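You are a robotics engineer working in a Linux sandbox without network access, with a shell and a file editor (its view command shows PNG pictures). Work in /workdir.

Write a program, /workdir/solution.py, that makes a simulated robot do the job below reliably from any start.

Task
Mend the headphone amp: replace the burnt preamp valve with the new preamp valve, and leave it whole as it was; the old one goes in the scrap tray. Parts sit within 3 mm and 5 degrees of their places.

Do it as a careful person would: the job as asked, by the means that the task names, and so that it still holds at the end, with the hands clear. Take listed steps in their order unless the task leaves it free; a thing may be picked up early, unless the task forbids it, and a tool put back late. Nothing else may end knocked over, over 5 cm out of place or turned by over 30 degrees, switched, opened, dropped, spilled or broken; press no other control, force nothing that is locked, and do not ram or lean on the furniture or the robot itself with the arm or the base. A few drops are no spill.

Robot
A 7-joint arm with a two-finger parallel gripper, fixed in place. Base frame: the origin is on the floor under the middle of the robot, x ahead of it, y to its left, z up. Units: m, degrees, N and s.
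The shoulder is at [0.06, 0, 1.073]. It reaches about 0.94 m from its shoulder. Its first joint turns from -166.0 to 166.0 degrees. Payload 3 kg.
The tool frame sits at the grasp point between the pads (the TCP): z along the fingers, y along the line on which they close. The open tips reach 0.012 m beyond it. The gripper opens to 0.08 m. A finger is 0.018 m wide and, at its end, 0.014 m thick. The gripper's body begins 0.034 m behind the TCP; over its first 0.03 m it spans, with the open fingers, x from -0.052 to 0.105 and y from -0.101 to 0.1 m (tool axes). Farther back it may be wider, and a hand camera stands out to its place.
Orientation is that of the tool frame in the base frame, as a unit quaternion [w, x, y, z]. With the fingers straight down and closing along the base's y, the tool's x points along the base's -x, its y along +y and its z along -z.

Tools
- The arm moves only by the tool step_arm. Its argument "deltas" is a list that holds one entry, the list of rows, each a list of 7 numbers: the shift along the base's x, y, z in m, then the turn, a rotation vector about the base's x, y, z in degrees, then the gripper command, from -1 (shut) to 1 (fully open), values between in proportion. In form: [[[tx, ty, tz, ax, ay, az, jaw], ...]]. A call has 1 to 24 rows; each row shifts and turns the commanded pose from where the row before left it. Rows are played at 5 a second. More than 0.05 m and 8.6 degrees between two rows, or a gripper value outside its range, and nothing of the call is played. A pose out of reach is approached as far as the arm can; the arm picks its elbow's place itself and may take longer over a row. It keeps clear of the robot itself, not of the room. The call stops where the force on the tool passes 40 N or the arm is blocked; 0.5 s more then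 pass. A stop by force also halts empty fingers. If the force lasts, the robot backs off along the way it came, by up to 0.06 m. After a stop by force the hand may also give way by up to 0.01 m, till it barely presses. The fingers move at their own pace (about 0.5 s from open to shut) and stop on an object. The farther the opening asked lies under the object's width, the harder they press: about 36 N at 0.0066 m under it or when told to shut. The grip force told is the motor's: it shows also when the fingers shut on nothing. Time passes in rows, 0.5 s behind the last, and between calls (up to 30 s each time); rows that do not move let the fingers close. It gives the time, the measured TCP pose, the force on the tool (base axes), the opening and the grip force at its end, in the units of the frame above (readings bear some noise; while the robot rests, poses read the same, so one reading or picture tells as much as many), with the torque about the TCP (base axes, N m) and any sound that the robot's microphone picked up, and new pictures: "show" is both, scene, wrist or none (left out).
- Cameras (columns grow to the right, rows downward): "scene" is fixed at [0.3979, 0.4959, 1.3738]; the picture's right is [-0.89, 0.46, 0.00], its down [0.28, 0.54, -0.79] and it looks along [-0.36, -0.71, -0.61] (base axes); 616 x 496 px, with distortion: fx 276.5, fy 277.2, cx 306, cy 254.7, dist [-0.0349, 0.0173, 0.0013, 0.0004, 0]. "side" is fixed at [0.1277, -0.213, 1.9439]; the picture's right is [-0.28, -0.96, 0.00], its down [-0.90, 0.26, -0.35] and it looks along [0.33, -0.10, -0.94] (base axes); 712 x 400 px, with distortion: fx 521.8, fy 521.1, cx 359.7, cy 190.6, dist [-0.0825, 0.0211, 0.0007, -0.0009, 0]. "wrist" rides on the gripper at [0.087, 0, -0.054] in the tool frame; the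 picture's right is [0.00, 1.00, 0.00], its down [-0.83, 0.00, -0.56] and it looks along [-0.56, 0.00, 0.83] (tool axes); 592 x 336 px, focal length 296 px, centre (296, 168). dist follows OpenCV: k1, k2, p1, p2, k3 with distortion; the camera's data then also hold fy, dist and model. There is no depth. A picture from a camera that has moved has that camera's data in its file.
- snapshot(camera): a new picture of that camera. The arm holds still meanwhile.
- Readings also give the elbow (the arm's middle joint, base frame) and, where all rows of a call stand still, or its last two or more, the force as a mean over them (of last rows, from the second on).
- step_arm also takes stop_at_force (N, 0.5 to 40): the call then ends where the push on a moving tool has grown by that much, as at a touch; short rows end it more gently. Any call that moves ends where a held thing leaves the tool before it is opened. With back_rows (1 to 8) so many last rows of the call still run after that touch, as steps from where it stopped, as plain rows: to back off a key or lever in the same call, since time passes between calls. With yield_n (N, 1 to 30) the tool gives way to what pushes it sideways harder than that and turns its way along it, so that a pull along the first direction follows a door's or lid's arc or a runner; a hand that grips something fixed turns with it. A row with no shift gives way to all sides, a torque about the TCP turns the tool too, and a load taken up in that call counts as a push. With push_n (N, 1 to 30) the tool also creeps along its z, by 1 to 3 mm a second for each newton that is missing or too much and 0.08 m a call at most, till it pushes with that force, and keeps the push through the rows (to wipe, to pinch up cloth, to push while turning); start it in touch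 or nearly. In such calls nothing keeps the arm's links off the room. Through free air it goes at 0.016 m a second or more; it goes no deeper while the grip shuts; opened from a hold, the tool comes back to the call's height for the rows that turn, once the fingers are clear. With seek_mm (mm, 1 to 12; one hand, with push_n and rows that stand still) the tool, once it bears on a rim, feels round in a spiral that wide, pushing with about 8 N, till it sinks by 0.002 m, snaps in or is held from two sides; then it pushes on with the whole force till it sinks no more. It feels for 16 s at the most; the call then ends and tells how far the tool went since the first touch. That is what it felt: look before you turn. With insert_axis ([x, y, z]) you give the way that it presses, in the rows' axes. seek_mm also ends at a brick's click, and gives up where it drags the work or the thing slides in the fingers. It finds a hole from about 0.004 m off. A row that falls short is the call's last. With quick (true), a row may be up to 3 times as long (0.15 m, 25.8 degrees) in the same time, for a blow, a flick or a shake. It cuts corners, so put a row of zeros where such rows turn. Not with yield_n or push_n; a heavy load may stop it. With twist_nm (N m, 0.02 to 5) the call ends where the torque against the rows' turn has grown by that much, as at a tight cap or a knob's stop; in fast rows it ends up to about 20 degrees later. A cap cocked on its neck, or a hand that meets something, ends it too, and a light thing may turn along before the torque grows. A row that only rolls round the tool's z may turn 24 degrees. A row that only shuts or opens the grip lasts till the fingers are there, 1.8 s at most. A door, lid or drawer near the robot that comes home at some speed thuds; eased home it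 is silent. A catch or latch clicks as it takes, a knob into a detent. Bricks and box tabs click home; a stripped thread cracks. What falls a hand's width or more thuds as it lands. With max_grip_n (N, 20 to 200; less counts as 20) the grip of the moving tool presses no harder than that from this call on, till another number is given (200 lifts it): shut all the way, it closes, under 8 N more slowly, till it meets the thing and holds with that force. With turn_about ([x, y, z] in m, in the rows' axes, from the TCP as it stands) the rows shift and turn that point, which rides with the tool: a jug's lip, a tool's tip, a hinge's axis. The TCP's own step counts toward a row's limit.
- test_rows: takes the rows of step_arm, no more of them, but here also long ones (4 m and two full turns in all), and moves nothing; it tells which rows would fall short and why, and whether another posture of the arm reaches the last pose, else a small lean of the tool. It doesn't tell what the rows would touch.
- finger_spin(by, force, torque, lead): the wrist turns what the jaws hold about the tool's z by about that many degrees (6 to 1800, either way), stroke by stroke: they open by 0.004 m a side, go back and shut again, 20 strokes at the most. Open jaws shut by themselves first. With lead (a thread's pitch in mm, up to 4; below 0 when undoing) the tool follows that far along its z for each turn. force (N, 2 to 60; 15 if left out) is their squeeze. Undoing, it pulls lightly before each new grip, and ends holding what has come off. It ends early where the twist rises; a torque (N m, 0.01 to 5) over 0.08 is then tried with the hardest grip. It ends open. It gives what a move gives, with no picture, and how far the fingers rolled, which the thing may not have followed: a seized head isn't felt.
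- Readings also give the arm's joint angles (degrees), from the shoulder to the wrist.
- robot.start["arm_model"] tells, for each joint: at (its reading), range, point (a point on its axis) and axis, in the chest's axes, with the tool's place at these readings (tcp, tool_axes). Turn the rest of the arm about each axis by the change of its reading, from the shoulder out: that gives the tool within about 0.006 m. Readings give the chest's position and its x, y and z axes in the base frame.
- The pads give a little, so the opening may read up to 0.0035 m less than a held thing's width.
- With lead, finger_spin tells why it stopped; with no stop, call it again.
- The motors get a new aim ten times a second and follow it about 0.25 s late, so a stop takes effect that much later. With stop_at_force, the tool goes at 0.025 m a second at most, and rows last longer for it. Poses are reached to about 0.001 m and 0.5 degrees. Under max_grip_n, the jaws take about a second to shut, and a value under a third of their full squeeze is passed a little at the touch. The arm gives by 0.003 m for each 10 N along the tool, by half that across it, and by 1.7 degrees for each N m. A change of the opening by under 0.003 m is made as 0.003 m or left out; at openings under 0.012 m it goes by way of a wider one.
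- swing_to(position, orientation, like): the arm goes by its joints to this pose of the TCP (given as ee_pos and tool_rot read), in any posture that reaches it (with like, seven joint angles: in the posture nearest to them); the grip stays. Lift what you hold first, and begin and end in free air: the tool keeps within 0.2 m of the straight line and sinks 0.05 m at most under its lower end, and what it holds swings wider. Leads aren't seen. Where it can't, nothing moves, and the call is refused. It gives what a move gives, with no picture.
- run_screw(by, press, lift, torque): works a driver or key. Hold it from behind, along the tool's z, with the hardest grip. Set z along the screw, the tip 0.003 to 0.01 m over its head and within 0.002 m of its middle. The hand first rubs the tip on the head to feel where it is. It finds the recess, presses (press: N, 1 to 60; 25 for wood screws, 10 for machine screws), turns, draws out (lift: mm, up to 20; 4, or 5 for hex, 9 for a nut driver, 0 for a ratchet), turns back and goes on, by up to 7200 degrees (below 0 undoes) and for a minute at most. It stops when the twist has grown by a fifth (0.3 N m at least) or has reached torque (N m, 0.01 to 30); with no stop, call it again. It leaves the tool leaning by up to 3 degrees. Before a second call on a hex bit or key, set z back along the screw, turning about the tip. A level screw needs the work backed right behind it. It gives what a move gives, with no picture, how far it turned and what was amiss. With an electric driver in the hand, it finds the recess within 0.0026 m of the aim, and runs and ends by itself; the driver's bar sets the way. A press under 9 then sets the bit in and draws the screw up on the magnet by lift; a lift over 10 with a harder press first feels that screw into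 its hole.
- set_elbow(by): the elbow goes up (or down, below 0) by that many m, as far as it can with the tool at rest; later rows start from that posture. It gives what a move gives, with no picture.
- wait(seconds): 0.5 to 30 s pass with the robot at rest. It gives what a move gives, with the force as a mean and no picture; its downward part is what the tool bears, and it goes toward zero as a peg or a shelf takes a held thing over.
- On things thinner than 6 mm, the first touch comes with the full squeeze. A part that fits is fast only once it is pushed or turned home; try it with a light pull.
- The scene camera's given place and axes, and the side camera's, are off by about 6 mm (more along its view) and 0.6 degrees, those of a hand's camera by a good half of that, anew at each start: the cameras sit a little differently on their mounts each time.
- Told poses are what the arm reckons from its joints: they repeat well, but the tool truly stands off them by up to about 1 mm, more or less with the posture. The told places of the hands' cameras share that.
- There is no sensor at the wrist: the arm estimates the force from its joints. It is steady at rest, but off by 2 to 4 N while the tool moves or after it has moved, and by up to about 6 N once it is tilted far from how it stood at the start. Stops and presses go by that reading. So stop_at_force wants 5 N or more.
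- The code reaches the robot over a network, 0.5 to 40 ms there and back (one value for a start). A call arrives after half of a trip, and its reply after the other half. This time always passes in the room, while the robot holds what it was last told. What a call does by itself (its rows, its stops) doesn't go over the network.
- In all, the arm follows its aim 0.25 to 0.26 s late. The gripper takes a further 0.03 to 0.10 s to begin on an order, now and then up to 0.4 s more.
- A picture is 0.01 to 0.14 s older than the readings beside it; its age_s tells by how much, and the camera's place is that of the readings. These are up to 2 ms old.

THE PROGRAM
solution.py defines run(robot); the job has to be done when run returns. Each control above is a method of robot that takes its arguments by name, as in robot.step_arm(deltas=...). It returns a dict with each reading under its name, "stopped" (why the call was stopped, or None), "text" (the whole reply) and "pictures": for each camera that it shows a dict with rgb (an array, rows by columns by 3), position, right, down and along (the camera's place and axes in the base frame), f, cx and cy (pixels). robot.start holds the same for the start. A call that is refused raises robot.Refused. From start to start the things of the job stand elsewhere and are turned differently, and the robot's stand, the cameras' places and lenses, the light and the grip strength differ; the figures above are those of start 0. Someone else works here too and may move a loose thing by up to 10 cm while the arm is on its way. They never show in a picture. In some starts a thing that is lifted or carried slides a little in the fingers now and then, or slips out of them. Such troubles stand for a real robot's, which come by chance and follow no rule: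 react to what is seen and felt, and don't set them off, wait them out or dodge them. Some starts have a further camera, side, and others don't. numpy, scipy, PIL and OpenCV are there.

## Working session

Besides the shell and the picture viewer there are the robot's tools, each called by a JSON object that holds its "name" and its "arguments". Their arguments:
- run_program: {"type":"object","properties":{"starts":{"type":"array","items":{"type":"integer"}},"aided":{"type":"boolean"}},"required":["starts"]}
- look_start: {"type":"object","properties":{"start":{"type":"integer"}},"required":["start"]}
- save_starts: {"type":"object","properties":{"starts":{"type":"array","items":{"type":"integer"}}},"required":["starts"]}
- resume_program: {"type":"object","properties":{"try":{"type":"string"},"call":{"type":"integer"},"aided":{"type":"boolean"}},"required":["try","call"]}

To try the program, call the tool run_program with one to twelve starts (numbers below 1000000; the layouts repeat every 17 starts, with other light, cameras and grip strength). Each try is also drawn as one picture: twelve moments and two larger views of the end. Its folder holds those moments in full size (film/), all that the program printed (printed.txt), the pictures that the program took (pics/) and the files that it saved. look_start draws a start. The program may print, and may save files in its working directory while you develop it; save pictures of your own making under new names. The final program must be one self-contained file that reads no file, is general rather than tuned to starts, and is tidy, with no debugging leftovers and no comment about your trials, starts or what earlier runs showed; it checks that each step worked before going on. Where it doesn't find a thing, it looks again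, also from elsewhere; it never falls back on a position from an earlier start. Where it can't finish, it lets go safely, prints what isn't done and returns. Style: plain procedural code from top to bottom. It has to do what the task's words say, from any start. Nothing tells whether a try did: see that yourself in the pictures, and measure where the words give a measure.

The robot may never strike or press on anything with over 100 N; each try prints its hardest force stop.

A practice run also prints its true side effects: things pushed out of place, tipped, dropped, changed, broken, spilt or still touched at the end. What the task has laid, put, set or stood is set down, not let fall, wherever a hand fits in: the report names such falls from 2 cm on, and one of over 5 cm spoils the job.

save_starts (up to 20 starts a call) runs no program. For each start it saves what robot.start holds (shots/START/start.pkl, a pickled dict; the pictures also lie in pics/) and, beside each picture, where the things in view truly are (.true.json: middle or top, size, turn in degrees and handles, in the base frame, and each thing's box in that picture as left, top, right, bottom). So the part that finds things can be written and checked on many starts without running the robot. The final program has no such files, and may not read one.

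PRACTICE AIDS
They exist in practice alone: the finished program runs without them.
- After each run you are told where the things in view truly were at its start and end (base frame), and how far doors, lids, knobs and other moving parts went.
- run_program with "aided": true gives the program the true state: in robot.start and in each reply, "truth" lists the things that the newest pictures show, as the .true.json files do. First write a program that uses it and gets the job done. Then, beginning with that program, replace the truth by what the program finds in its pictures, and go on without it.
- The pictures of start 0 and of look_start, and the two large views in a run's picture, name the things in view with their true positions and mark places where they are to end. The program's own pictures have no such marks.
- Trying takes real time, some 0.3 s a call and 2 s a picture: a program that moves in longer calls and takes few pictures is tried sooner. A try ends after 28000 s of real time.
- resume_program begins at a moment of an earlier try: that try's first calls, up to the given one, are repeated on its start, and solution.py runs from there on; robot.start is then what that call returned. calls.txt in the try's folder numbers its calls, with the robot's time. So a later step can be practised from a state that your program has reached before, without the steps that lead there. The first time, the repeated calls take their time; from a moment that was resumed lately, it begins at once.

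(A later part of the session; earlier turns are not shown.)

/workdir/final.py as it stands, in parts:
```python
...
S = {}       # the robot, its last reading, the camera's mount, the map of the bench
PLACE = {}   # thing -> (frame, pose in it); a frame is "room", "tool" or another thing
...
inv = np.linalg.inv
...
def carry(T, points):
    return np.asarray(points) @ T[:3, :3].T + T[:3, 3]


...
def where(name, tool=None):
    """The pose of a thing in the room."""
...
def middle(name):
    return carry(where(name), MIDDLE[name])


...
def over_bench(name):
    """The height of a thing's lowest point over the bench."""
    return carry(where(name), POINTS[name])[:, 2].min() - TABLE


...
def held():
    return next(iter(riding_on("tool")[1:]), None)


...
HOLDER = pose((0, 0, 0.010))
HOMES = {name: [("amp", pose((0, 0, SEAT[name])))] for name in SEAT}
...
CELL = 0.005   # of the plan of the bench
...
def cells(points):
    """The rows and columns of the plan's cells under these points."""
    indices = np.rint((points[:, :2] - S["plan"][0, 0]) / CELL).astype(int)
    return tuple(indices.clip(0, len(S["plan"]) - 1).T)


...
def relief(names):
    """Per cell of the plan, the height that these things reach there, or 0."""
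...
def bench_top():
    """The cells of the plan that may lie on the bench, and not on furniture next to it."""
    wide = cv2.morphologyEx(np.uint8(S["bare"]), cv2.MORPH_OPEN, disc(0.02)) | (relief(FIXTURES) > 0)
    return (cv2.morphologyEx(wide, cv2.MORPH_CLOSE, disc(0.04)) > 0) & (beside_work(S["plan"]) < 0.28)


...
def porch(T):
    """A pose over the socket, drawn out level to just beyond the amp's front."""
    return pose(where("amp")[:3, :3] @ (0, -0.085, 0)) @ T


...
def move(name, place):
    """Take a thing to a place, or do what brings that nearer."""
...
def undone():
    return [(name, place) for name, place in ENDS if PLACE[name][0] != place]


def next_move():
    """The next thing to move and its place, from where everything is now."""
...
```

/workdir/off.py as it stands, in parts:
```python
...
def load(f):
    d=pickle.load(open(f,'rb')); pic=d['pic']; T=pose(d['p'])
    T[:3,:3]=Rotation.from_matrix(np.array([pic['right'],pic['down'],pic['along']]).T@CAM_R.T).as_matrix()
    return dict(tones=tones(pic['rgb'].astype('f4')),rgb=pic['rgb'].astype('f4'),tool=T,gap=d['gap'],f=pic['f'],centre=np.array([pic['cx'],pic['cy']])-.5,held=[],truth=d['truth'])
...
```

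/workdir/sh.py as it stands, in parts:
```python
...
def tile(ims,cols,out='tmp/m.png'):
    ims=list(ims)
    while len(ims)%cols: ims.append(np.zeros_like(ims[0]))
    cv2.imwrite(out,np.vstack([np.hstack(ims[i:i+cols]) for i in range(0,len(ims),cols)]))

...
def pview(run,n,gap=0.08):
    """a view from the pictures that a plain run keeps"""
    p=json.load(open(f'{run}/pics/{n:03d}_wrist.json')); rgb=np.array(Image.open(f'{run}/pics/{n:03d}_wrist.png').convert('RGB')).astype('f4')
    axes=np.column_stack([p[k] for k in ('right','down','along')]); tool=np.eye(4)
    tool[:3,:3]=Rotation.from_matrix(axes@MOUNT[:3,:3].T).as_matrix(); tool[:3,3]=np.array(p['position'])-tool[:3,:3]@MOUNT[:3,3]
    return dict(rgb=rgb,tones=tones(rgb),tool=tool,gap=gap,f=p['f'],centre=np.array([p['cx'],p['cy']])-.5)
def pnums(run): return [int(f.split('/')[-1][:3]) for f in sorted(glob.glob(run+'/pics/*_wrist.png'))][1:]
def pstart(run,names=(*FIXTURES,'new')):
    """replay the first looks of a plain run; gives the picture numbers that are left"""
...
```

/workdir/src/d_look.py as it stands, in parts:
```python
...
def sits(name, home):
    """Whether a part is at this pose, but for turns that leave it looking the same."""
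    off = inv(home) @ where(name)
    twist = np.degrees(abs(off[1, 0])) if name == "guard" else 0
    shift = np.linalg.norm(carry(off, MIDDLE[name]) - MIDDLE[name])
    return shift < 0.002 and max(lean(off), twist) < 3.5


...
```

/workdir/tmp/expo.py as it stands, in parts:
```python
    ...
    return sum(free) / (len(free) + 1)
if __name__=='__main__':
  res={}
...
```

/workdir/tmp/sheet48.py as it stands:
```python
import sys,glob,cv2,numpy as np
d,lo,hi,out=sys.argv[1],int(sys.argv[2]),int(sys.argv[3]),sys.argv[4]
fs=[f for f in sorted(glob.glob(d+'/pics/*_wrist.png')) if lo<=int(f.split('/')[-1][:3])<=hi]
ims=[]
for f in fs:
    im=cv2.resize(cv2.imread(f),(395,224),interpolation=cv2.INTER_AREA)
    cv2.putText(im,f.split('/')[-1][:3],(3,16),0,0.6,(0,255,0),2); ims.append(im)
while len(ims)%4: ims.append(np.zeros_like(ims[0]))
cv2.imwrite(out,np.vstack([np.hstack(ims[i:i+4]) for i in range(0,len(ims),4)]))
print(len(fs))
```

{"name": "run_program", "arguments": {"starts": [76,77,78,80,81,82,83,84], "aided": false}}

```text
start 76: the program ran to its end; ended at 583 s after 298 calls; force stops 0; side effects: none; picture: runs/031_start76/film.png
truly, at the start (base frame, m): headphone amp middle [0.797, 0.173, 0.786], turned -46.0 degrees; valve shield middle [0.783, 0.159, 0.823], turned -46.0 degrees; valve guard middle [0.783, 0.159, 0.845], turned -46.0 degrees; power valve middle [0.746, 0.196, 0.829], turned -46.0 degrees; power valve middle [0.819, 0.121, 0.829], turned -46.0 degrees; new preamp valve middle [0.561, 0.389, 0.76], turned 171.0 degrees; burnt preamp valve middle [0.783, 0.159, 0.821], turned -46.0 degrees; scrap tray inside top [0.455, 0.453, 0.744], turned -47.0 degrees
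truly, at the end (base frame, m): headphone amp middle [0.797, 0.173, 0.786], turned -46.0 degrees; valve shield middle [0.784, 0.159, 0.823], turned -45.0 degrees; valve guard middle [0.783, 0.158, 0.845], turned -45.0 degrees; power valve middle [0.746, 0.196, 0.829], turned -46.0 degrees; power valve middle [0.819, 0.121, 0.829], turned -46.0 degrees; new preamp valve middle [0.783, 0.159, 0.821], turned -151.0 degrees; burnt preamp valve middle [0.453, 0.466, 0.754], turned -136.0 degrees; scrap tray inside top [0.455, 0.453, 0.744], turned -47.0 degrees; teal band t-shirt middle [1.049, 0.242, 0.772], its own corners (two of the hem, then the upper outer ends) [[0.996, 0.183, 0.741], [1.041, 0.24, 0.741], [1.154, 0.207, 0.741], [0.956, 0.258, 0.741]], the middle of its top edge [1.124, 0.285, 0.745], 21% lying open; jacket middle [1.003, 0.484, 1.23], turned -40.0 degrees
truly, parts that move: kitchen scale tare button slides from 0 (shut) to 2 (open) mm: -0 at the start, -0 to -0 on the way, -0 at the end
The amp is mended.

start 77: the program ran to its end; ended at 673 s after 340 calls; force stops 0; side effects: none; picture: runs/031_start77/film.png
truly, at the start (base frame, m): headphone amp middle [0.74, -0.006, 0.786], turned -11.0 degrees; valve shield middle [0.737, -0.026, 0.823], turned -11.0 degrees; valve guard middle [0.737, -0.026, 0.845], turned -11.0 degrees; power valve middle [0.686, -0.016, 0.829], turned -11.0 degrees; power valve middle [0.788, -0.035, 0.829], turned -11.0 degrees; new preamp valve middle [0.581, 0.34, 0.756], turned 132.0 degrees; scrap tray inside top [0.505, 0.424, 0.744], turned -35.0 degrees
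truly, at the end (base frame, m): headphone amp middle [0.74, -0.006, 0.786], turned -11.0 degrees; valve shield middle [0.737, -0.025, 0.823], turned -14.0 degrees; valve guard middle [0.736, -0.026, 0.845], turned -10.0 degrees; power valve middle [0.686, -0.016, 0.829], turned -11.0 degrees; power valve middle [0.788, -0.035, 0.829], turned -11.0 degrees; new preamp valve middle [0.738, -0.026, 0.821], turned -119.0 degrees; burnt preamp valve middle [0.505, 0.425, 0.754], turned 56.0 degrees; scrap tray inside top [0.505, 0.423, 0.744], turned -35.0 degrees; cress seedling middle [0.863, -0.439, 0.913], turned 125.0 degrees
truly, parts that move: kitchen scale tare button slides from 0 (shut) to 2 (open) mm: -0 at the start, -0 to -0 on the way, -0 at the end; heated propagator lamp switch turns from 0 (shut) to 48 (open) degrees: -0 at the start, -0 to -0 on the way, -0 at the end; heated propagator warmth selector turns from 0 (shut) to 150 (open) degrees: 0 at the start, 0 to 0 on the way, 0 at the end
Setback: the valve guard slipped out of the fingers.
The amp is mended.

start 78: the program ran to its end; ended at 593 s after 301 calls; force stops 0; side effects: none; picture: runs/031_start78/film.png
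truly, at the start (base frame, m): headphone amp middle [0.829, 0.112, 0.786], turned -17.0 degrees; valve shield middle [0.823, 0.093, 0.823], turned -17.0 degrees; valve guard middle [0.823, 0.093, 0.845], turned -17.0 degrees; power valve middle [0.773, 0.108, 0.829], turned -17.0 degrees; power valve middle [0.873, 0.077, 0.829], turned -17.0 degrees; new preamp valve middle [0.573, 0.343, 0.757], turned 146.0 degrees; scrap tray inside top [0.474, 0.451, 0.744], turned -43.0 degrees
truly, at the end (base frame, m): headphone amp middle [0.829, 0.112, 0.786], turned -17.0 degrees; valve shield middle [0.824, 0.092, 0.823], turned -18.0 degrees; valve guard middle [0.824, 0.093, 0.845], turned -17.0 degrees; power valve middle [0.773, 0.108, 0.829], turned -17.0 degrees; power valve middle [0.873, 0.077, 0.829], turned -17.0 degrees; new preamp valve middle [0.823, 0.093, 0.821], turned 143.0 degrees; burnt preamp valve middle [0.473, 0.456, 0.754], turned 61.0 degrees; scrap tray inside top [0.474, 0.451, 0.744], turned -43.0 degrees; teal band t-shirt middle [1.049, 0.242, 0.772], its own corners (two of the hem, then the upper outer ends) [[0.996, 0.183, 0.741], [1.042, 0.24, 0.741], [1.154, 0.207, 0.741], [0.956, 0.258, 0.741]], the middle of its top edge [1.124, 0.285, 0.745], 21% lying open; heated propagator lamp switch middle [1.092, -0.272, 0.885], turned to -0.0 degrees (shut 0.0, open 48.0)
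truly, parts that move: kitchen scale tare button slides from 0 (shut) to 2 (open) mm: -0 at the start, -0 to -0 on the way, -0 at the end; heated propagator lamp switch turns from 0 (shut) to 48 (open) degrees: -0 at the start, -0 to -0 on the way, -0 at the end; heated propagator warmth selector turns from 0 (shut) to 150 (open) degrees: 0 at the start, 0 to 0 on the way, 0 at the end
The amp is mended.

start 80: the program ran to its end; ended at 757 s after 370 calls; force stops 0; side effects: none; picture: runs/031_start80/film.png
truly, at the start (base frame, m): headphone amp middle [0.738, -0.027, 0.786], turned -54.0 degrees; valve shield middle [0.721, -0.039, 0.823], turned -54.0 degrees; valve guard middle [0.721, -0.039, 0.845], turned -54.0 degrees; power valve middle [0.691, 0.003, 0.829], turned -54.0 degrees; power valve middle [0.752, -0.081, 0.829], turned -54.0 degrees; new preamp valve middle [0.579, 0.404, 0.758], turned 93.0 degrees; scrap tray inside top [0.502, 0.488, 0.744], turned -45.0 degrees
truly, at the end (base frame, m): headphone amp middle [0.738, -0.027, 0.786], turned -54.0 degrees; valve shield middle [0.721, -0.04, 0.823], turned -55.0 degrees; valve guard middle [0.722, -0.04, 0.845], turned -54.0 degrees; power valve middle [0.691, 0.003, 0.829], turned -54.0 degrees; power valve middle [0.752, -0.081, 0.829], turned -54.0 degrees; new preamp valve middle [0.722, -0.04, 0.821], turned 171.0 degrees; burnt preamp valve middle [0.499, 0.491, 0.754], turned 42.0 degrees; scrap tray inside top [0.502, 0.488, 0.744], turned -45.0 degrees; cress seedling middle [0.863, -0.368, 0.913], turned 125.0 degrees; heated propagator warmth selector middle [1.075, -0.298, 0.894], turned to 0.0 degrees (shut 0.0, open 150.0); heated propagator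 lamp switch middle [1.127, -0.236, 0.885], turned to -0.0 degrees (shut 0.0, open 48.0)
truly, parts that move: kitchen scale tare button slides from 0 (shut) to 2 (open) mm: -0 at the start, -0 to -0 on the way, -0 at the end; heated propagator warmth selector turns from 0 (shut) to 150 (open) degrees: 0 at the start, 0 to 0 on the way, 0 at the end; heated propagator lamp switch turns from 0 (shut) to 48 (open) degrees: -0 at the start, -0 to -0 on the way, -0 at the end
Setback: the valve guard slipped out of the fingers.
The amp is mended.

start 81: the program ran to its end; ended at 497 s after 272 calls; force stops 0; side effects: none; picture: runs/031_start81/film.png
truly, at the start (base frame, m): headphone amp middle [0.684, -0.434, 0.786], turned -94.0 degrees; valve shield middle [0.664, -0.432, 0.823], turned -94.0 degrees; valve guard middle [0.664, -0.432, 0.845], turned -94.0 degrees; power valve middle [0.667, -0.381, 0.829], turned -94.0 degrees; power valve middle [0.661, -0.484, 0.829], turned -94.0 degrees; new preamp valve middle [0.552, -0.22, 0.759], turned -178.0 degrees; scrap tray inside top [0.564, -0.057, 0.744], turned -102.0 degrees
truly, at the end (base frame, m): headphone amp middle [0.684, -0.434, 0.786], turned -94.0 degrees; valve shield middle [0.664, -0.432, 0.823], turned -93.0 degrees; valve guard middle [0.665, -0.432, 0.845], turned -94.0 degrees; power valve middle [0.667, -0.381, 0.829], turned -94.0 degrees; power valve middle [0.661, -0.484, 0.829], turned -94.0 degrees; new preamp valve middle [0.664, -0.432, 0.821], turned 132.0 degrees; burnt preamp valve middle [0.562, -0.055, 0.754], turned -150.0 degrees; scrap tray inside top [0.564, -0.057, 0.744], turned -102.0 degrees; jacket middle [1.002, -0.417, 1.23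], turned -85.0 degrees; teal band t-shirt middle [0.863, -0.621, 0.772], its own corners (two of the hem, then the upper outer ends) [[0.784, -0.625, 0.741], [0.856, -0.617, 0.741], [0.912, -0.719, 0.741], [0.808, -0.544, 0.741]], the middle of its top edge [0.947, -0.643, 0.745], 21% lying open; valve board middle [0.595, -0.195, 0.749], turned -89.0 degrees
truly, parts that move: kitchen scale tare button slides from 0 (shut) to 2 (open) mm: -0 at the start, -0 to -0 on the way, -0 at the end; toaster browning dial turns from 0 (shut) to 250 (open) degrees: 100 at the start, 100 to 100 on the way, 100 at the end; toaster cancel button slides from 0 (shut) to 2 (open) mm: -0 at the start, -0 to -0 on the way, -0 at the end; toaster lever slides from 0 (shut) to 76 (open) mm: -0 at the start, -0 to -0 on the way, -0 at the end
The amp is mended.

start 82: the program ran to its end; ended at 588 s after 303 calls; force stops 0; side effects: none; picture: runs/031_start82/film.png
truly, at the start (base frame, m): headphone amp middle [0.636, 0.301, 0.786], turned 1.0 degrees; valve shield middle [0.637, 0.281, 0.823], turned 1.0 degrees; valve guard middle [0.637, 0.281, 0.845], turned 1.0 degrees; power valve middle [0.585, 0.279, 0.829], turned 1.0 degrees; power valve middle [0.689, 0.282, 0.829], turned 1.0 degrees; new preamp valve middle [0.453, 0.409, 0.756], turned 46.0 degrees; scrap tray inside top [0.403, 0.536, 0.744], turned -54.0 degrees
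truly, at the end (base frame, m): headphone amp middle [0.636, 0.301, 0.786], turned 1.0 degrees; valve shield middle [0.637, 0.28, 0.823], turned 1.0 degrees; valve guard middle [0.637, 0.28, 0.845], turned 1.0 degrees; power valve middle [0.585, 0.279, 0.829], turned 1.0 degrees; power valve middle [0.689, 0.282, 0.829], turned 1.0 degrees; new preamp valve middle [0.637, 0.28, 0.821], turned -81.0 degrees; burnt preamp valve middle [0.405, 0.535, 0.754], turned 49.0 degrees; scrap tray inside top [0.403, 0.536, 0.744], turned -54.0 degrees; valve board middle [0.474, 0.426, 0.749], turned -50.0 degrees; jacket middle [0.933, 0.555, 1.23], turned -40.0 degrees; teal band t-shirt middle [0.978, 0.313, 0.772], its own corners (two of the hem, then the upper outer ends) [[0.926, 0.254, 0.741], [0.971, 0.311, 0.741], [1.083, 0.278, 0.741], [0.885, 0.328, 0.741]], the middle of its top edge [1.054, 0.356, 0.745], 21% lying open
truly, parts that move: kitchen scale tare button slides from 0 (shut) to 2 (open) mm: -0 at the start, -0 to -0 on the way, -0 at the end
The amp is mended.

start 83: the program ran to its end; ended at 580 s after 301 calls; force stops 0; side effects: none; picture: runs/031_start83/film.png
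truly, at the start (base frame, m): headphone amp middle [0.539, -0.569, 0.786], turned -150.0 degrees; valve shield middle [0.529, -0.551, 0.823], turned -150.0 degrees; valve guard middle [0.529, -0.551, 0.845], turned -150.0 degrees; power valve middle [0.574, -0.526, 0.829], turned -150.0 degrees; power valve middle [0.484, -0.577, 0.829], turned -150.0 degrees; new preamp valve middle [0.638, -0.119, 0.755], turned -137.0 degrees; scrap tray inside top [0.599, 0.042, 0.744], turned -83.0 degrees; valve board middle [0.58, -0.09, 0.749], turned -90.0 degrees; scrap tray middle [0.599, 0.042, 0.752], turned -83.0 degrees
truly, at the end (base frame, m): headphone amp middle [0.539, -0.569, 0.786], turned -150.0 degrees; valve shield middle [0.529, -0.552, 0.823], turned -151.0 degrees; valve guard middle [0.528, -0.551, 0.845], turned -150.0 degrees; power valve middle [0.574, -0.526, 0.829], turned -150.0 degrees; power valve middle [0.484, -0.577, 0.829], turned -150.0 degrees; new preamp valve middle [0.529, -0.552, 0.821], turned 120.0 degrees; burnt preamp valve middle [0.598, 0.042, 0.754], turned -179.0 degrees; scrap tray inside top [0.599, 0.042, 0.744], turned -83.0 degrees; teal band t-shirt middle [0.863, -0.521, 0.772], its own corners (two of the hem, then the upper outer ends) [[0.784, -0.525, 0.741], [0.856, -0.517, 0.741], [0.912, -0.619, 0.741], [0.808, -0.444, 0.741]], the middle of its top edge [0.947, -0.543, 0.745], 21% lying open; heated propagator lamp switch middle [0.53, -0.914, 0.885], turned to -0.0 degrees (shut 0.0, open 48.0); heated propagator warmth selector middle [0.45, -0.921, 0.894], turned to 0.0 degrees (shut 0.0, open 150.0); cress seedling middle [0.25, -0.82, 0.913], turned 80.0 degrees
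truly, parts that move: kitchen scale tare button slides from 0 (shut) to 2 (open) mm: -0 at the start, -0 to -0 on the way, -0 at the end; toaster browning dial turns from 0 (shut) to 250 (open) degrees: 100 at the start, 100 to 100 on the way, 100 at the end; toaster cancel button slides from 0 (shut) to 2 (open) mm: -0 at the start, -0 to -0 on the way, -0 at the end; toaster lever slides from 0 (shut) to 76 (open) mm: -0 at the start, -0 to -0 on the way, -0 at the end; heated propagator lamp switch turns from 0 (shut) to 48 (open) degrees: -0 at the start, -0 to -0 on the way, -0 at the end; heated propagator warmth selector turns from 0 (shut) to 150 (open) degrees: 0 at the start, 0 to 0 on the way, 0 at the end
Setback: the valve guard is not where it was.
The amp is mended.

start 84: the program ran to its end; ended at 1535 s after 680 calls; force stops 0; side effects: headamp guard on the floor; picture: runs/031_start84/film.png
truly, at the start (base frame, m): headphone amp middle [0.76, 0.048, 0.786], turned -21.0 degrees; valve shield middle [0.752, 0.029, 0.823], turned -21.0 degrees; valve guard middle [0.752, 0.029, 0.845], turned -21.0 degrees; power valve middle [0.704, 0.047, 0.829], turned -21.0 degrees; power valve middle [0.801, 0.01, 0.829], turned -21.0 degrees; new preamp valve middle [0.689, 0.396, 0.758], turned 12.0 degrees; scrap tray inside top [0.585, 0.492, 0.744], turned -51.0 degrees
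truly, at the end (base frame, m): headphone amp middle [0.76, 0.048, 0.786], turned -21.0 degrees; valve shield middle [0.752, 0.029, 0.823], turned -21.0 degrees; valve guard middle [0.679, -0.592, 0.028], turned 119.0 degrees; power valve middle [0.704, 0.047, 0.829], turned -21.0 degrees; power valve middle [0.801, 0.01, 0.829], turned -21.0 degrees; new preamp valve middle [0.651, 0.382, 0.78], turned -178.0 degrees; burnt preamp valve middle [0.752, 0.029, 0.821], turned -21.0 degrees; scrap tray inside top [0.585, 0.492, 0.744], turned -51.0 degrees; cress seedling middle [0.933, -0.368, 0.913], turned 125.0 degrees; heated propagator warmth selector middle [1.146, -0.298, 0.894], turned to 0.0 degrees (shut 0.0, open 150.0); heated propagator lamp switch middle [1.198, -0.236, 0.885], turned to -0.0 degrees (shut 0.0, open 48.0)
truly, parts that move: kitchen scale tare button slides from 0 (shut) to 2 (open) mm: -0 at the start, -0 to -0 on the way, -0 at the end; heated propagator warmth selector turns from 0 (shut) to 150 (open) degrees: 0 at the start, 0 to 0 on the way, 0 at the end; heated propagator lamp switch turns from 0 (shut) to 48 (open) degrees: -0 at the start, -0 to -0 on the way, -0 at the end
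Setback: the valve guard slipped out of the fingers.
Setback: the valve guard is not to be found.
Setback: the valve guard is not to be found.
Setback: the valve guard is not to be found.
Setback: the valve guard is not to be found.
Setback: the valve guard is not to be found.
Setback: the valve guard is not to be found.
Setback: the valve guard is not to be found.
Not done: the burnt valve is not in its place at the scrap tray.
Not done: the new valve is not in its place at the amp.
Not done: the valve guard is not in its place at the amp.
```

View /workdir/runs/031_start84/film.png

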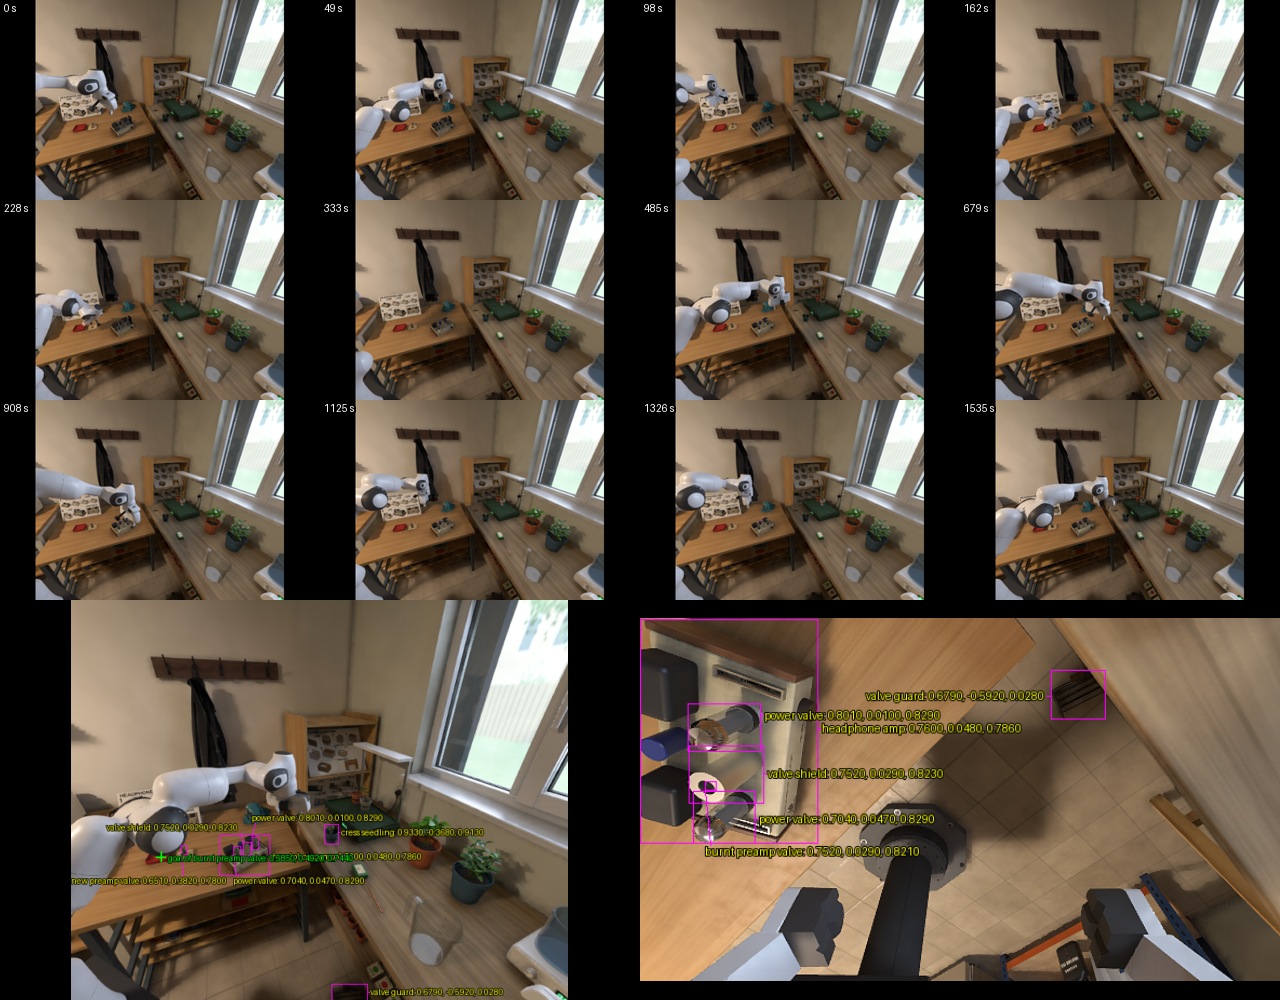

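```bash
cd /workdir; python tmp/sheet48.py runs/031_start84 145 230 tmp/m.png; sed -n 135,175p runs/031_start84/calls.txt | tr '\n' ';'; ls runs/031_start84/film
```

```text
22
135 273.3 s step_arm;136 275.6 s step_arm;137 277.1 s step_arm;138 280.5 s step_arm;139 282.5 s step_arm;140 283.6 s step_arm;141 285.8 s swing_to;142 286.5 s step_arm;143 287.4 s step_arm;144 291.0 s swing_to;145 291.7 s step_arm;146 292.6 s step_arm;147 296.2 s swing_to;148 296.9 s step_arm;149 297.8 s step_arm;150 316.0 s swing_to;151 316.7 s step_arm;152 317.6 s step_arm;153 319.9 s swing_to;154 321.3 s step_arm;155 322.2 s step_arm;156 324.5 s swing_to;157 326.0 s step_arm;158 326.9 s step_arm;159 328.5 s swing_to;160 329.3 s step_arm;161 330.2 s step_arm;162 331.8 s swing_to;163 332.5 s step_arm;164 333.4 s step_arm;165 345.6 s swing_to;166 346.4 s step_arm;167 347.3 s step_arm;168 350.0 s swing_to;169 350.8 s step_arm;170 351.7 s step_arm;171 356.5 s swing_to;172 357.2 s step_arm;173 358.2 s step_arm;174 373.9 s swing_to;175 374.6 s step_arm;00_0s.png
01_49s.png
02_98s.png
03_162s.png
04_228s.png
05_333s.png
06_485s.png
07_679s.png
08_908s.png
09_1125s.png
10_1326s.png
11_1535s.png
```

View /workdir/tmp/m.png

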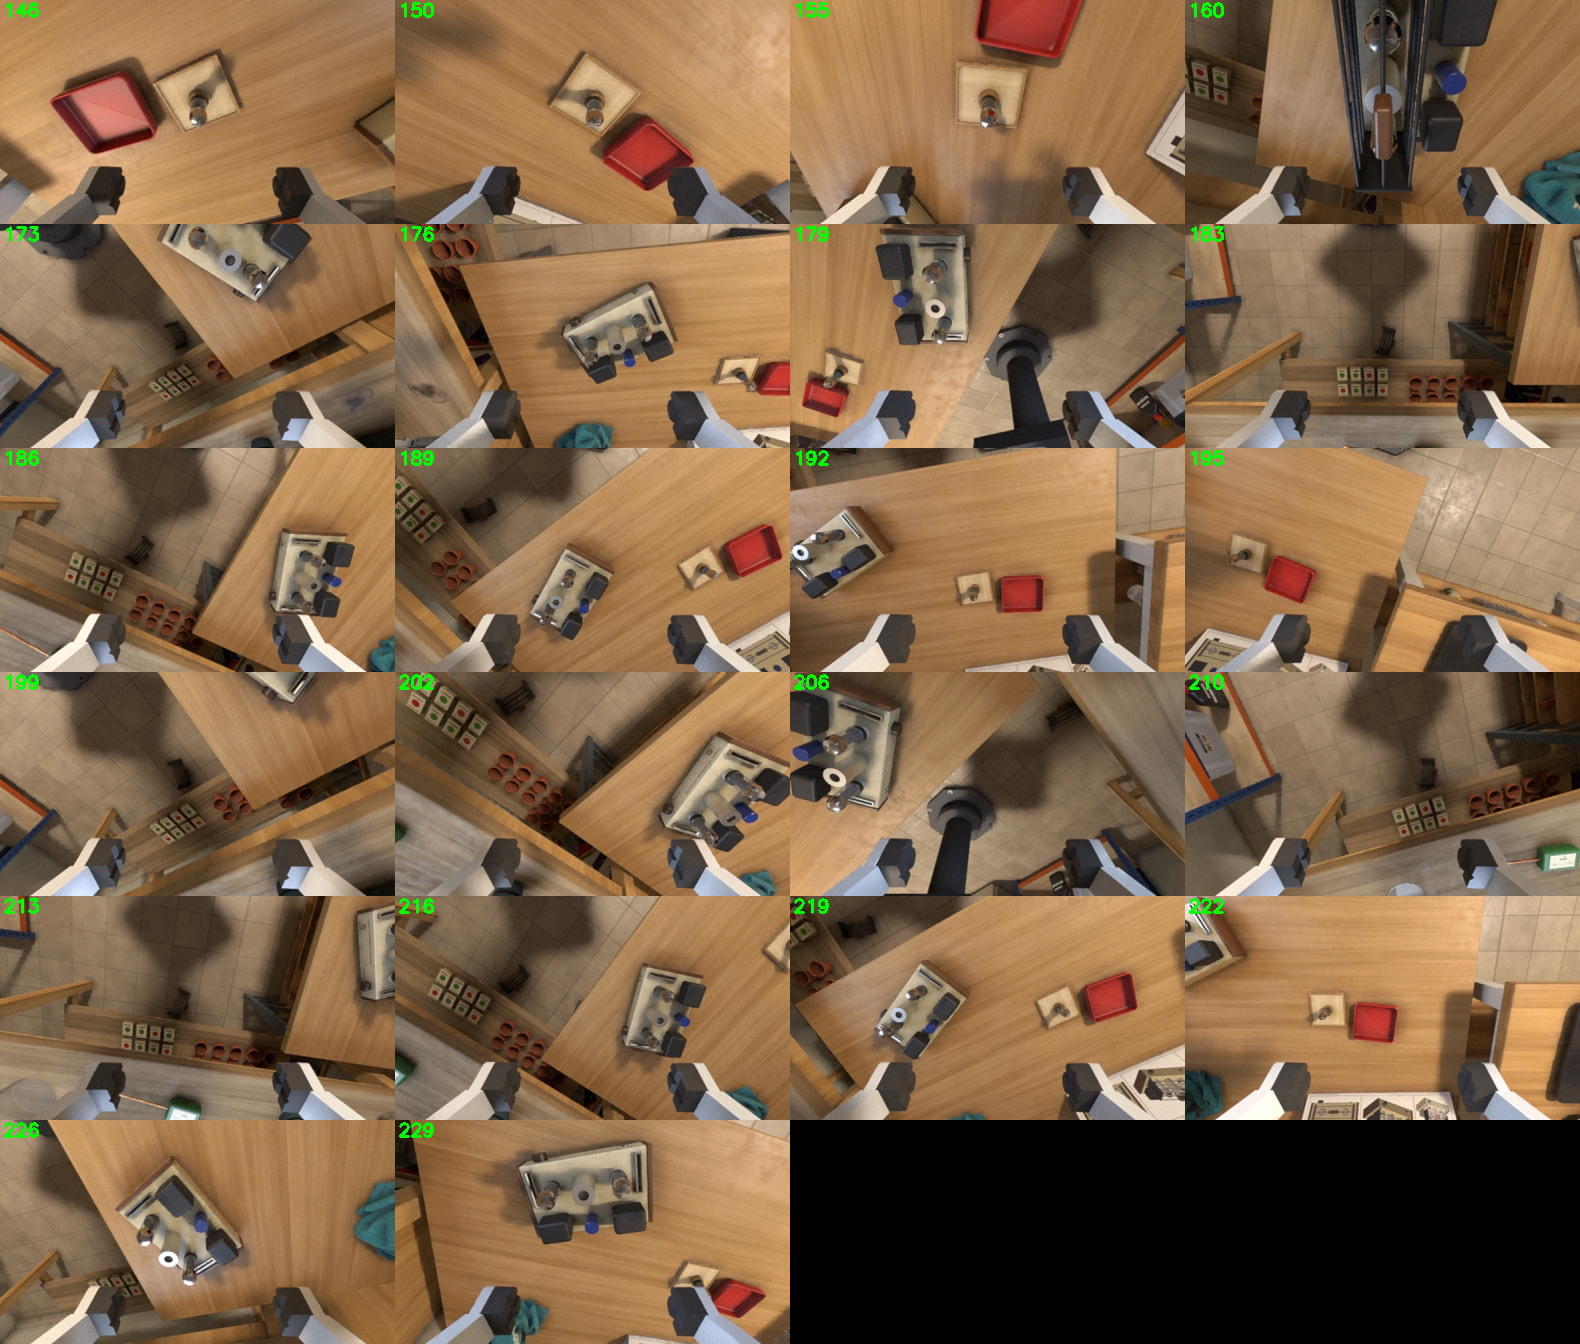

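```bash
cd /workdir; for s in 77 80 84; do echo $s; ls runs/031_start$s/pics/*_wrist.png | sed 's#.*/##; s#_wrist.png##' | head -70| tr '\n' ' '; echo; done; python tmp/sheet48.py runs/031_start77 150 400 tmp/m77.png;  python tmp/sheet48.py runs/031_start80 150 420 tmp/m80.png
```

```text
77
000 003 007 010 014 017 021 025 029 034 039 044 049 054 058 062 066 071 076 081 088 097 109 113 118 125 135 146 150 155 160 172 175 178 182 186 190 196 207 219 230 241 252 263 267 272 277 287 289 300 305 309 314 324 326 340 344 348 353 363 365 374 378 382 
80
000 003 007 011 014 018 022 026 030 034 039 044 049 054 058 062 066 071 076 081 088 097 109 113 118 124 134 146 150 155 160 171 183 193 205 216 227 231 236 241 251 253 265 269 273 279 288 290 301 305 309 315 326 330 335 339 343 348 353 363 372 376 381 386 394 397 407 411 415 
84
000 003 007 011 014 018 022 026 030 034 039 044 049 054 058 063 067 071 076 081 088 097 109 113 118 124 135 146 150 155 160 173 176 179 183 186 189 192 195 199 202 206 210 213 216 219 222 226 229 232 237 240 243 247 250 253 256 259 263 266 270 274 278 281 284 287 290 295 298 302 
36
41
```

```bash
cd /workdir; python - <<'EOF'
import cv2,numpy as np
rows=[]
for s,ns in ((77,(160,172,175,178,182,186,190,196)),(80,(315,326,330,335,339,353,363,372))):
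    ims=[]
    for n in ns:
        im=cv2.resize(cv2.imread(f'runs/031_start{s}/pics/{n:03d}_wrist.png'),(395,224),interpolation=cv2.INTER_AREA)
        im=(255*(im/255)**.8).astype('u1')
        cv2.putText(im,f'{s}:{n}',(3,16),0,0.6,(0,255,0),2); ims.append(im)
    rows+=[np.hstack(ims[:4]),np.hstack(ims[4:])]
cv2.imwrite('tmp/m.png',np.vstack(rows))
EOF
cat > tmp/aimpt.py <<'EOF'
import json,numpy as np
for s,ns,socket,yaw in ((77,(172,175,178),(.737,-.026),-11),(80,(326,330,335),(.721,-.039),-54),(84,(173,176,179),(.752,.029),-21)):
    A=np.zeros((3,3)); b=np.zeros(3)
    for n in ns:
        p=json.load(open(f'runs/031_start{s}/pics/{n:03d}_wrist.json')); d=np.array(p['along']); M=np.eye(3)-np.outer(d,d); A+=M; b+=M@p['position']
    x=np.linalg.solve(A,b); c,sn=np.cos(np.radians(yaw)),np.sin(np.radians(yaw)); d=x[:2]-socket
    print(s,x.round(3),'in the amp frame',np.round([c*d[0]+sn*d[1],-sn*d[0]+c*d[1]],3))
EOF
python tmp/aimpt.py
```

```text
77 [ 0.737 -0.026  0.917] in the amp frame [0. 0.]
80 [0.562 0.121 0.867] in the amp frame [-0.223 -0.035]
84 [ 0.723 -0.05   0.935] in the amp frame [ 0.002 -0.084]
```

View /workdir/tmp/m.png

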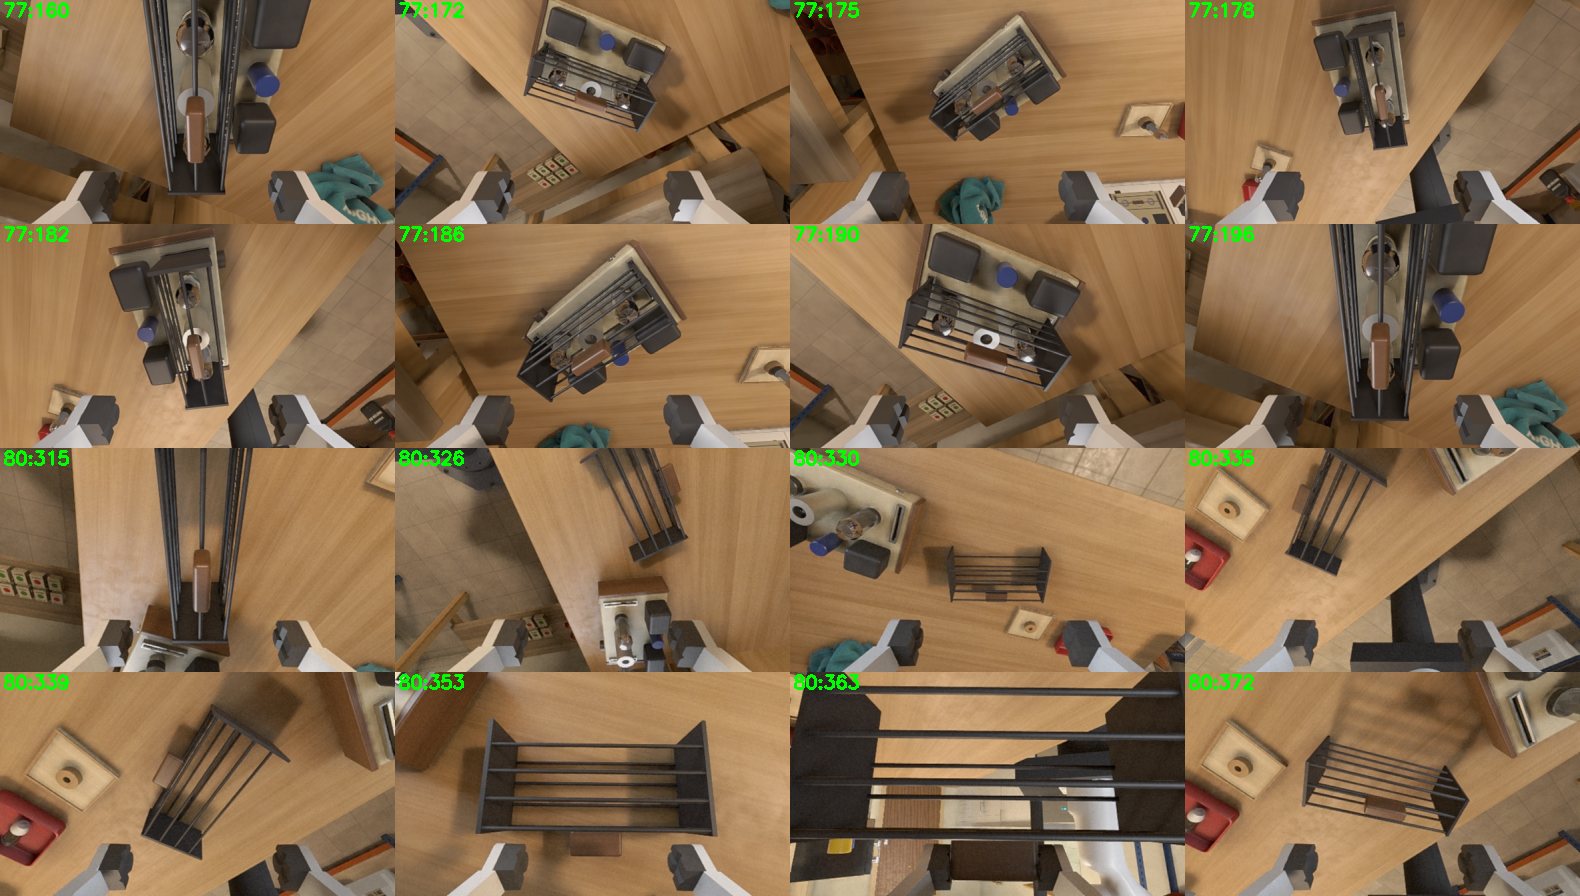

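```bash
cd /workdir; cat > tmp/mkcache2.py <<'EOF'
exec(open('sh.py').read())
import os; os.makedirs('tmp/cache2',exist_ok=True)
runs=sorted(glob.glob('runs/030_start*')+glob.glob('runs/031_start*'),key=lambda r:int(r.split('start')[1]))
for run in runs[int(sys.argv[1])::2]:
    try: left=pstart(run)
    except Exception as e: print(run,'failed',e); continue
    keep={k:v for k,v in S.items() if k!='survey'}
    pickle.dump(dict(PLACE=dict(PLACE),S=keep,left=left),open(f'tmp/cache2/{run[5:]}.pkl','wb')); print(run,middle('amp'),left[:3],flush=True)
EOF
export OMP_NUM_THREADS=1; (timeout 570 python tmp/mkcache2.py 0 > tmp/s0.txt 2>&1 &) ; timeout 570 python tmp/mkcache2.py 1 > tmp/s1.txt 2>&1; sleep 30; cat tmp/s0.txt tmp/s1.txt
```

```text
runs/030_start68 [ 0.48 -0.61  0.81] [89, 98, 109]
runs/030_start70 [0.69 0.04 0.81] [89, 99, 111]
runs/030_start72 [ 0.59 -0.45  0.81] [86, 98, 109]
runs/030_start74 [ 0.58 -0.38  0.81] [90, 99, 111]
runs/031_start76 [0.8  0.17 0.81] [90, 99, 111]
runs/031_start78 [0.83 0.11 0.81] [91, 100, 112]
runs/031_start80 [ 0.74 -0.03  0.81] [88, 97, 109]
runs/031_start82 [0.64 0.3  0.81] [86, 96, 107]
runs/030_start69 [0.8  0.12 0.81] [87, 96, 108]
runs/030_start71 [ 0.47 -0.5   0.81] [86, 96, 109]
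runs/030_start73 [ 0.49 -0.4   0.81] [88, 100, 111]
runs/030_start75 [0.77 0.21 0.81] [88, 97, 109]
runs/031_start77 [ 0.74 -0.01  0.81] [88, 97, 109]
runs/030_start79 [ 0.65 -0.46  0.81] [90, 99, 111]
runs/031_start81 [ 0.68 -0.43  0.81] [90, 101, 112]
runs/031_start83 [ 0.54 -0.57  0.81] [89, 99, 111]
```

```bash
cd /workdir; export OMP_NUM_THREADS=1; ls tmp/cache2 | wc -l; cat tmp/s0.txt | tail -1; [ -f tmp/cache2/031_start84.pkl ] || { sed -e "s#^runs=.*#runs=['runs/031_start84']#" tmp/mkcache2.py > tmp/mk3.py; python tmp/mk3.py 0; }
cat >> sh.py <<'EOF'
def cached2(tag):
    d=pickle.load(open(f'tmp/cache2/{tag}.pkl','rb')); PLACE.clear(); PLACE.update(d['PLACE']); S.update(d['S']); S['survey']=[pview('runs/'+tag,n) for n in pnums('runs/'+tag)[:5]]; return d
TAGS2=sorted((f[11:-4] for f in glob.glob('tmp/cache2/*.pkl')),key=lambda r:int(r.split('start')[1]))
def planpic(extra=None,sc=2):
    im=np.zeros(S['bare'].shape+(3,),'u1'); im[S['bare']]=(90,90,90); im[bench_top()]+=np.uint8([0,50,50]); im[relief(PLACE)>0]=(200,120,0)
    if extra is not None: im[extra]=(0,0,255)
    im=cv2.resize(im,None,fx=sc,fy=sc,interpolation=cv2.INTER_NEAREST); return im
def px(p,sc=2): i,j=cells(np.atleast_2d(p)); return (int(j[0]*sc),int(i[0]*sc))
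def finish(im,label,sc=2):
    im=im[100*sc:330*sc,10*sc:350*sc][::-1,::-1].copy(); cv2.putText(im,label,(3,18),0,.6,(0,255,0),2); return im
EOF
cat > tmp/maps.py <<'EOF'
exec(open('sh.py').read())
ims=[]
for tag in TAGS2:
    cached2(tag); im=planpic(sc=1)
    T=porch(where('guard')); pts=carry(T,[(-.088,-.028,0),(.088,-.028,0),(.088,.028,0),(-.088,.028,0)])
    cv2.polylines(im,[np.array([px(p,1) for p in pts])],True,(0,0,255),1)
    room=cv2.distanceTransform(np.uint8(bench_top()),cv2.DIST_L2,5)*CELL
    ims.append(finish(im,f"{tag[-2:]} {room[cells(T[None,:3,3])][0]*1000:.0f} {room[cells(pts)].min()*1000:.0f}",1))
tile(ims,4)
EOF
python tmp/maps.py
```

```text
17
runs/031_start84 [0.76 0.05 0.81] [88, 97, 109]
```

View /workdir/tmp/m.png

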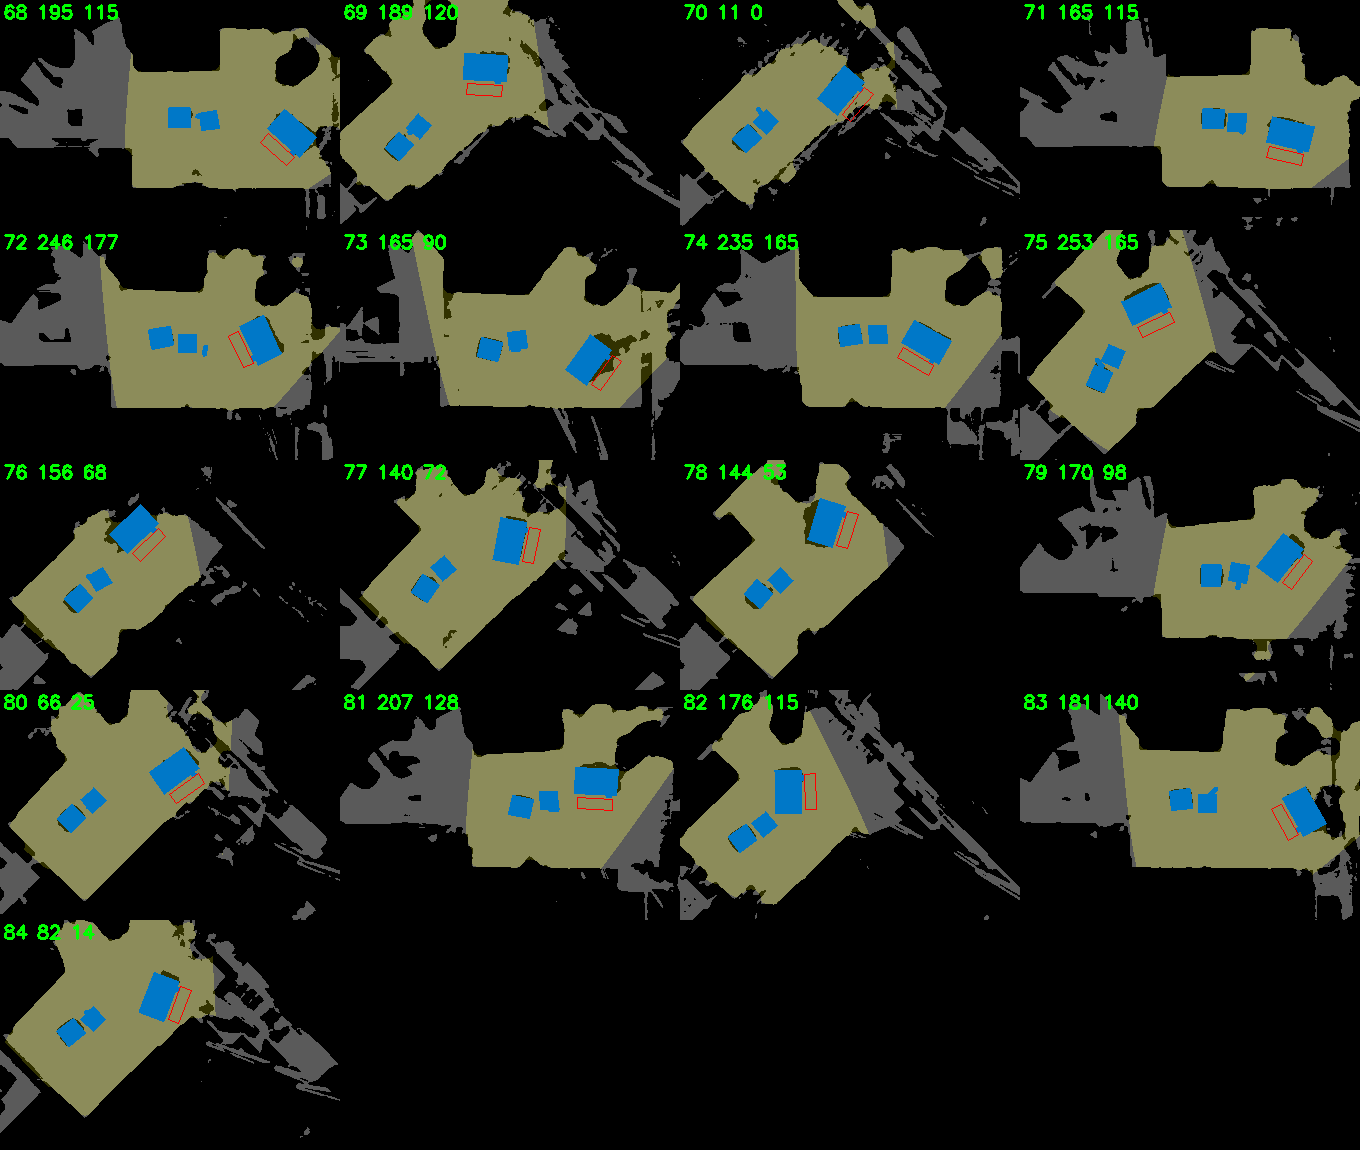

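```bash
cd /workdir; export OMP_NUM_THREADS=1; cat > tmp/paths.py <<'EOF'
exec(open('sh.py').read())
"""dry run of the six carries, with no robot"""
TRACK=[]
def glide(*path,**k):
    for T in path:
        n=int(np.linalg.norm((T-S['tool'])[:3,3])/.01)+1; A=S['tool']
        for s in np.arange(1,n+1)/n:
            B=T.copy(); B[:3,3]=A[:3,3]+s*(T-A)[:3,3]; S['tool']=B
            if held(): TRACK.append((held(),*middle(held())[:2],over_bench(held())))
def travel(goal): S['tool']=goal
def set_jaws(o): S['gap']=o if o else S['width']-.001
def photograph(): return None
def still_there(*a): pass
def check_in_fingers(*a): pass
def feel_down(tool,step): glide(tool); return True
def lower(name,place,tool): glide(tool); return True
def dry(tag):
    cached2(tag); PLACE['new']=('board',HOLDER); S['gap']=.08; S['jaw']=1; tracks=[]
    while undone():
        TRACK.clear(); name,place=next_move(); move(name,place); tracks.append((name,np.array([t[1:] for t in TRACK])))
        for frame,home in HOMES[name]:
            if sits(name,where(frame)@home): PLACE[name]=(frame,home)
        if place=='tray': PLACE[name]=('tray',inv(where('tray'))@where(name))
        S['unsure']=set()
    return tracks
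if __name__=='__main__':
    ims=[]
    for tag in [t for t in TAGS2 if t[-2:] in sys.argv[1].split(',')]:
        tracks=dry(tag); im=planpic(sc=4); room=cv2.distanceTransform(np.uint8(bench_top()),cv2.DIST_L2,5)*CELL
        for name,p in tracks:
            for q in p: cv2.circle(im,px(q,4),2 if q[2]<.05 else 4,dict(guard=(0,0,255),shield=(0,255,0),old=(255,255,255),new=(255,0,255))[name],1)
            print(tag[-2:],name,f'length {np.linalg.norm(np.diff(p,axis=0),axis=1).sum():.2f} least room {room[cells(p)].min():.3f} top {p[:,2].max():.3f}')
        c=px(middle('amp')*.6+middle('board')*.4,4); im=np.pad(im,((400,400),(400,400),(0,0)))[c[1]+120:c[1]+680,c[0]+120:c[0]+680][::-1,::-1].copy()
        cv2.putText(im,tag[-2:],(3,18),0,.6,(0,255,0),2); ims.append(im)
    tile(ims,3)
EOF
python tmp/paths.py 70,80,84,77,79,73
```

```text
70 guard length 0.62 least room 0.011 top 0.147
70 shield length 0.58 least room 0.000 top 0.140
70 old length 0.85 least room 0.000 top 0.139
70 new length 0.69 least room 0.010 top 0.139
70 shield length 0.49 least room 0.010 top 0.140
70 guard length 0.62 least room 0.011 top 0.147
73 guard length 0.56 least room 0.165 top 0.143
73 shield length 0.64 least room 0.130 top 0.143
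73 old length 0.83 least room 0.057 top 0.073
73 new length 0.71 least room 0.083 top 0.068
73 shield length 0.64 least room 0.130 top 0.143
73 guard length 0.56 least room 0.165 top 0.143
77 guard length 0.62 least room 0.067 top 0.147
77 shield length 0.75 least room 0.044 top 0.122
77 old length 0.81 least room 0.081 top 0.131
77 new length 0.72 least room 0.060 top 0.112
77 shield length 0.75 least room 0.044 top 0.122
77 guard length 0.63 least room 0.067 top 0.147
79 guard length 0.64 least room 0.106 top 0.122
79 shield length 0.81 least room 0.112 top 0.122
79 old length 0.66 least room 0.170 top 0.103
79 new length 0.49 least room 0.170 top 0.068
79 shield length 0.79 least room 0.112 top 0.122
79 guard length 0.65 least room 0.103 top 0.122
80 guard length 0.50 least room 0.055 top 0.122
80 shield length 0.60 least room 0.049 top 0.122
80 old length 0.82 least room 0.049 top 0.084
80 new length 0.80 least room 0.050 top 0.104
80 shield length 0.61 least room 0.047 top 0.122
80 guard length 0.54 least room 0.061 top 0.147
84 guard length 0.60 least room 0.028 top 0.147
84 shield length 0.83 least room 0.032 top 0.140
84 old length 0.82 least room 0.028 top 0.124
84 new length 0.71 least room 0.036 top 0.112
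84 shield length 0.83 least room 0.028 top 0.140
84 guard length 0.58 least room 0.071 top 0.147
```

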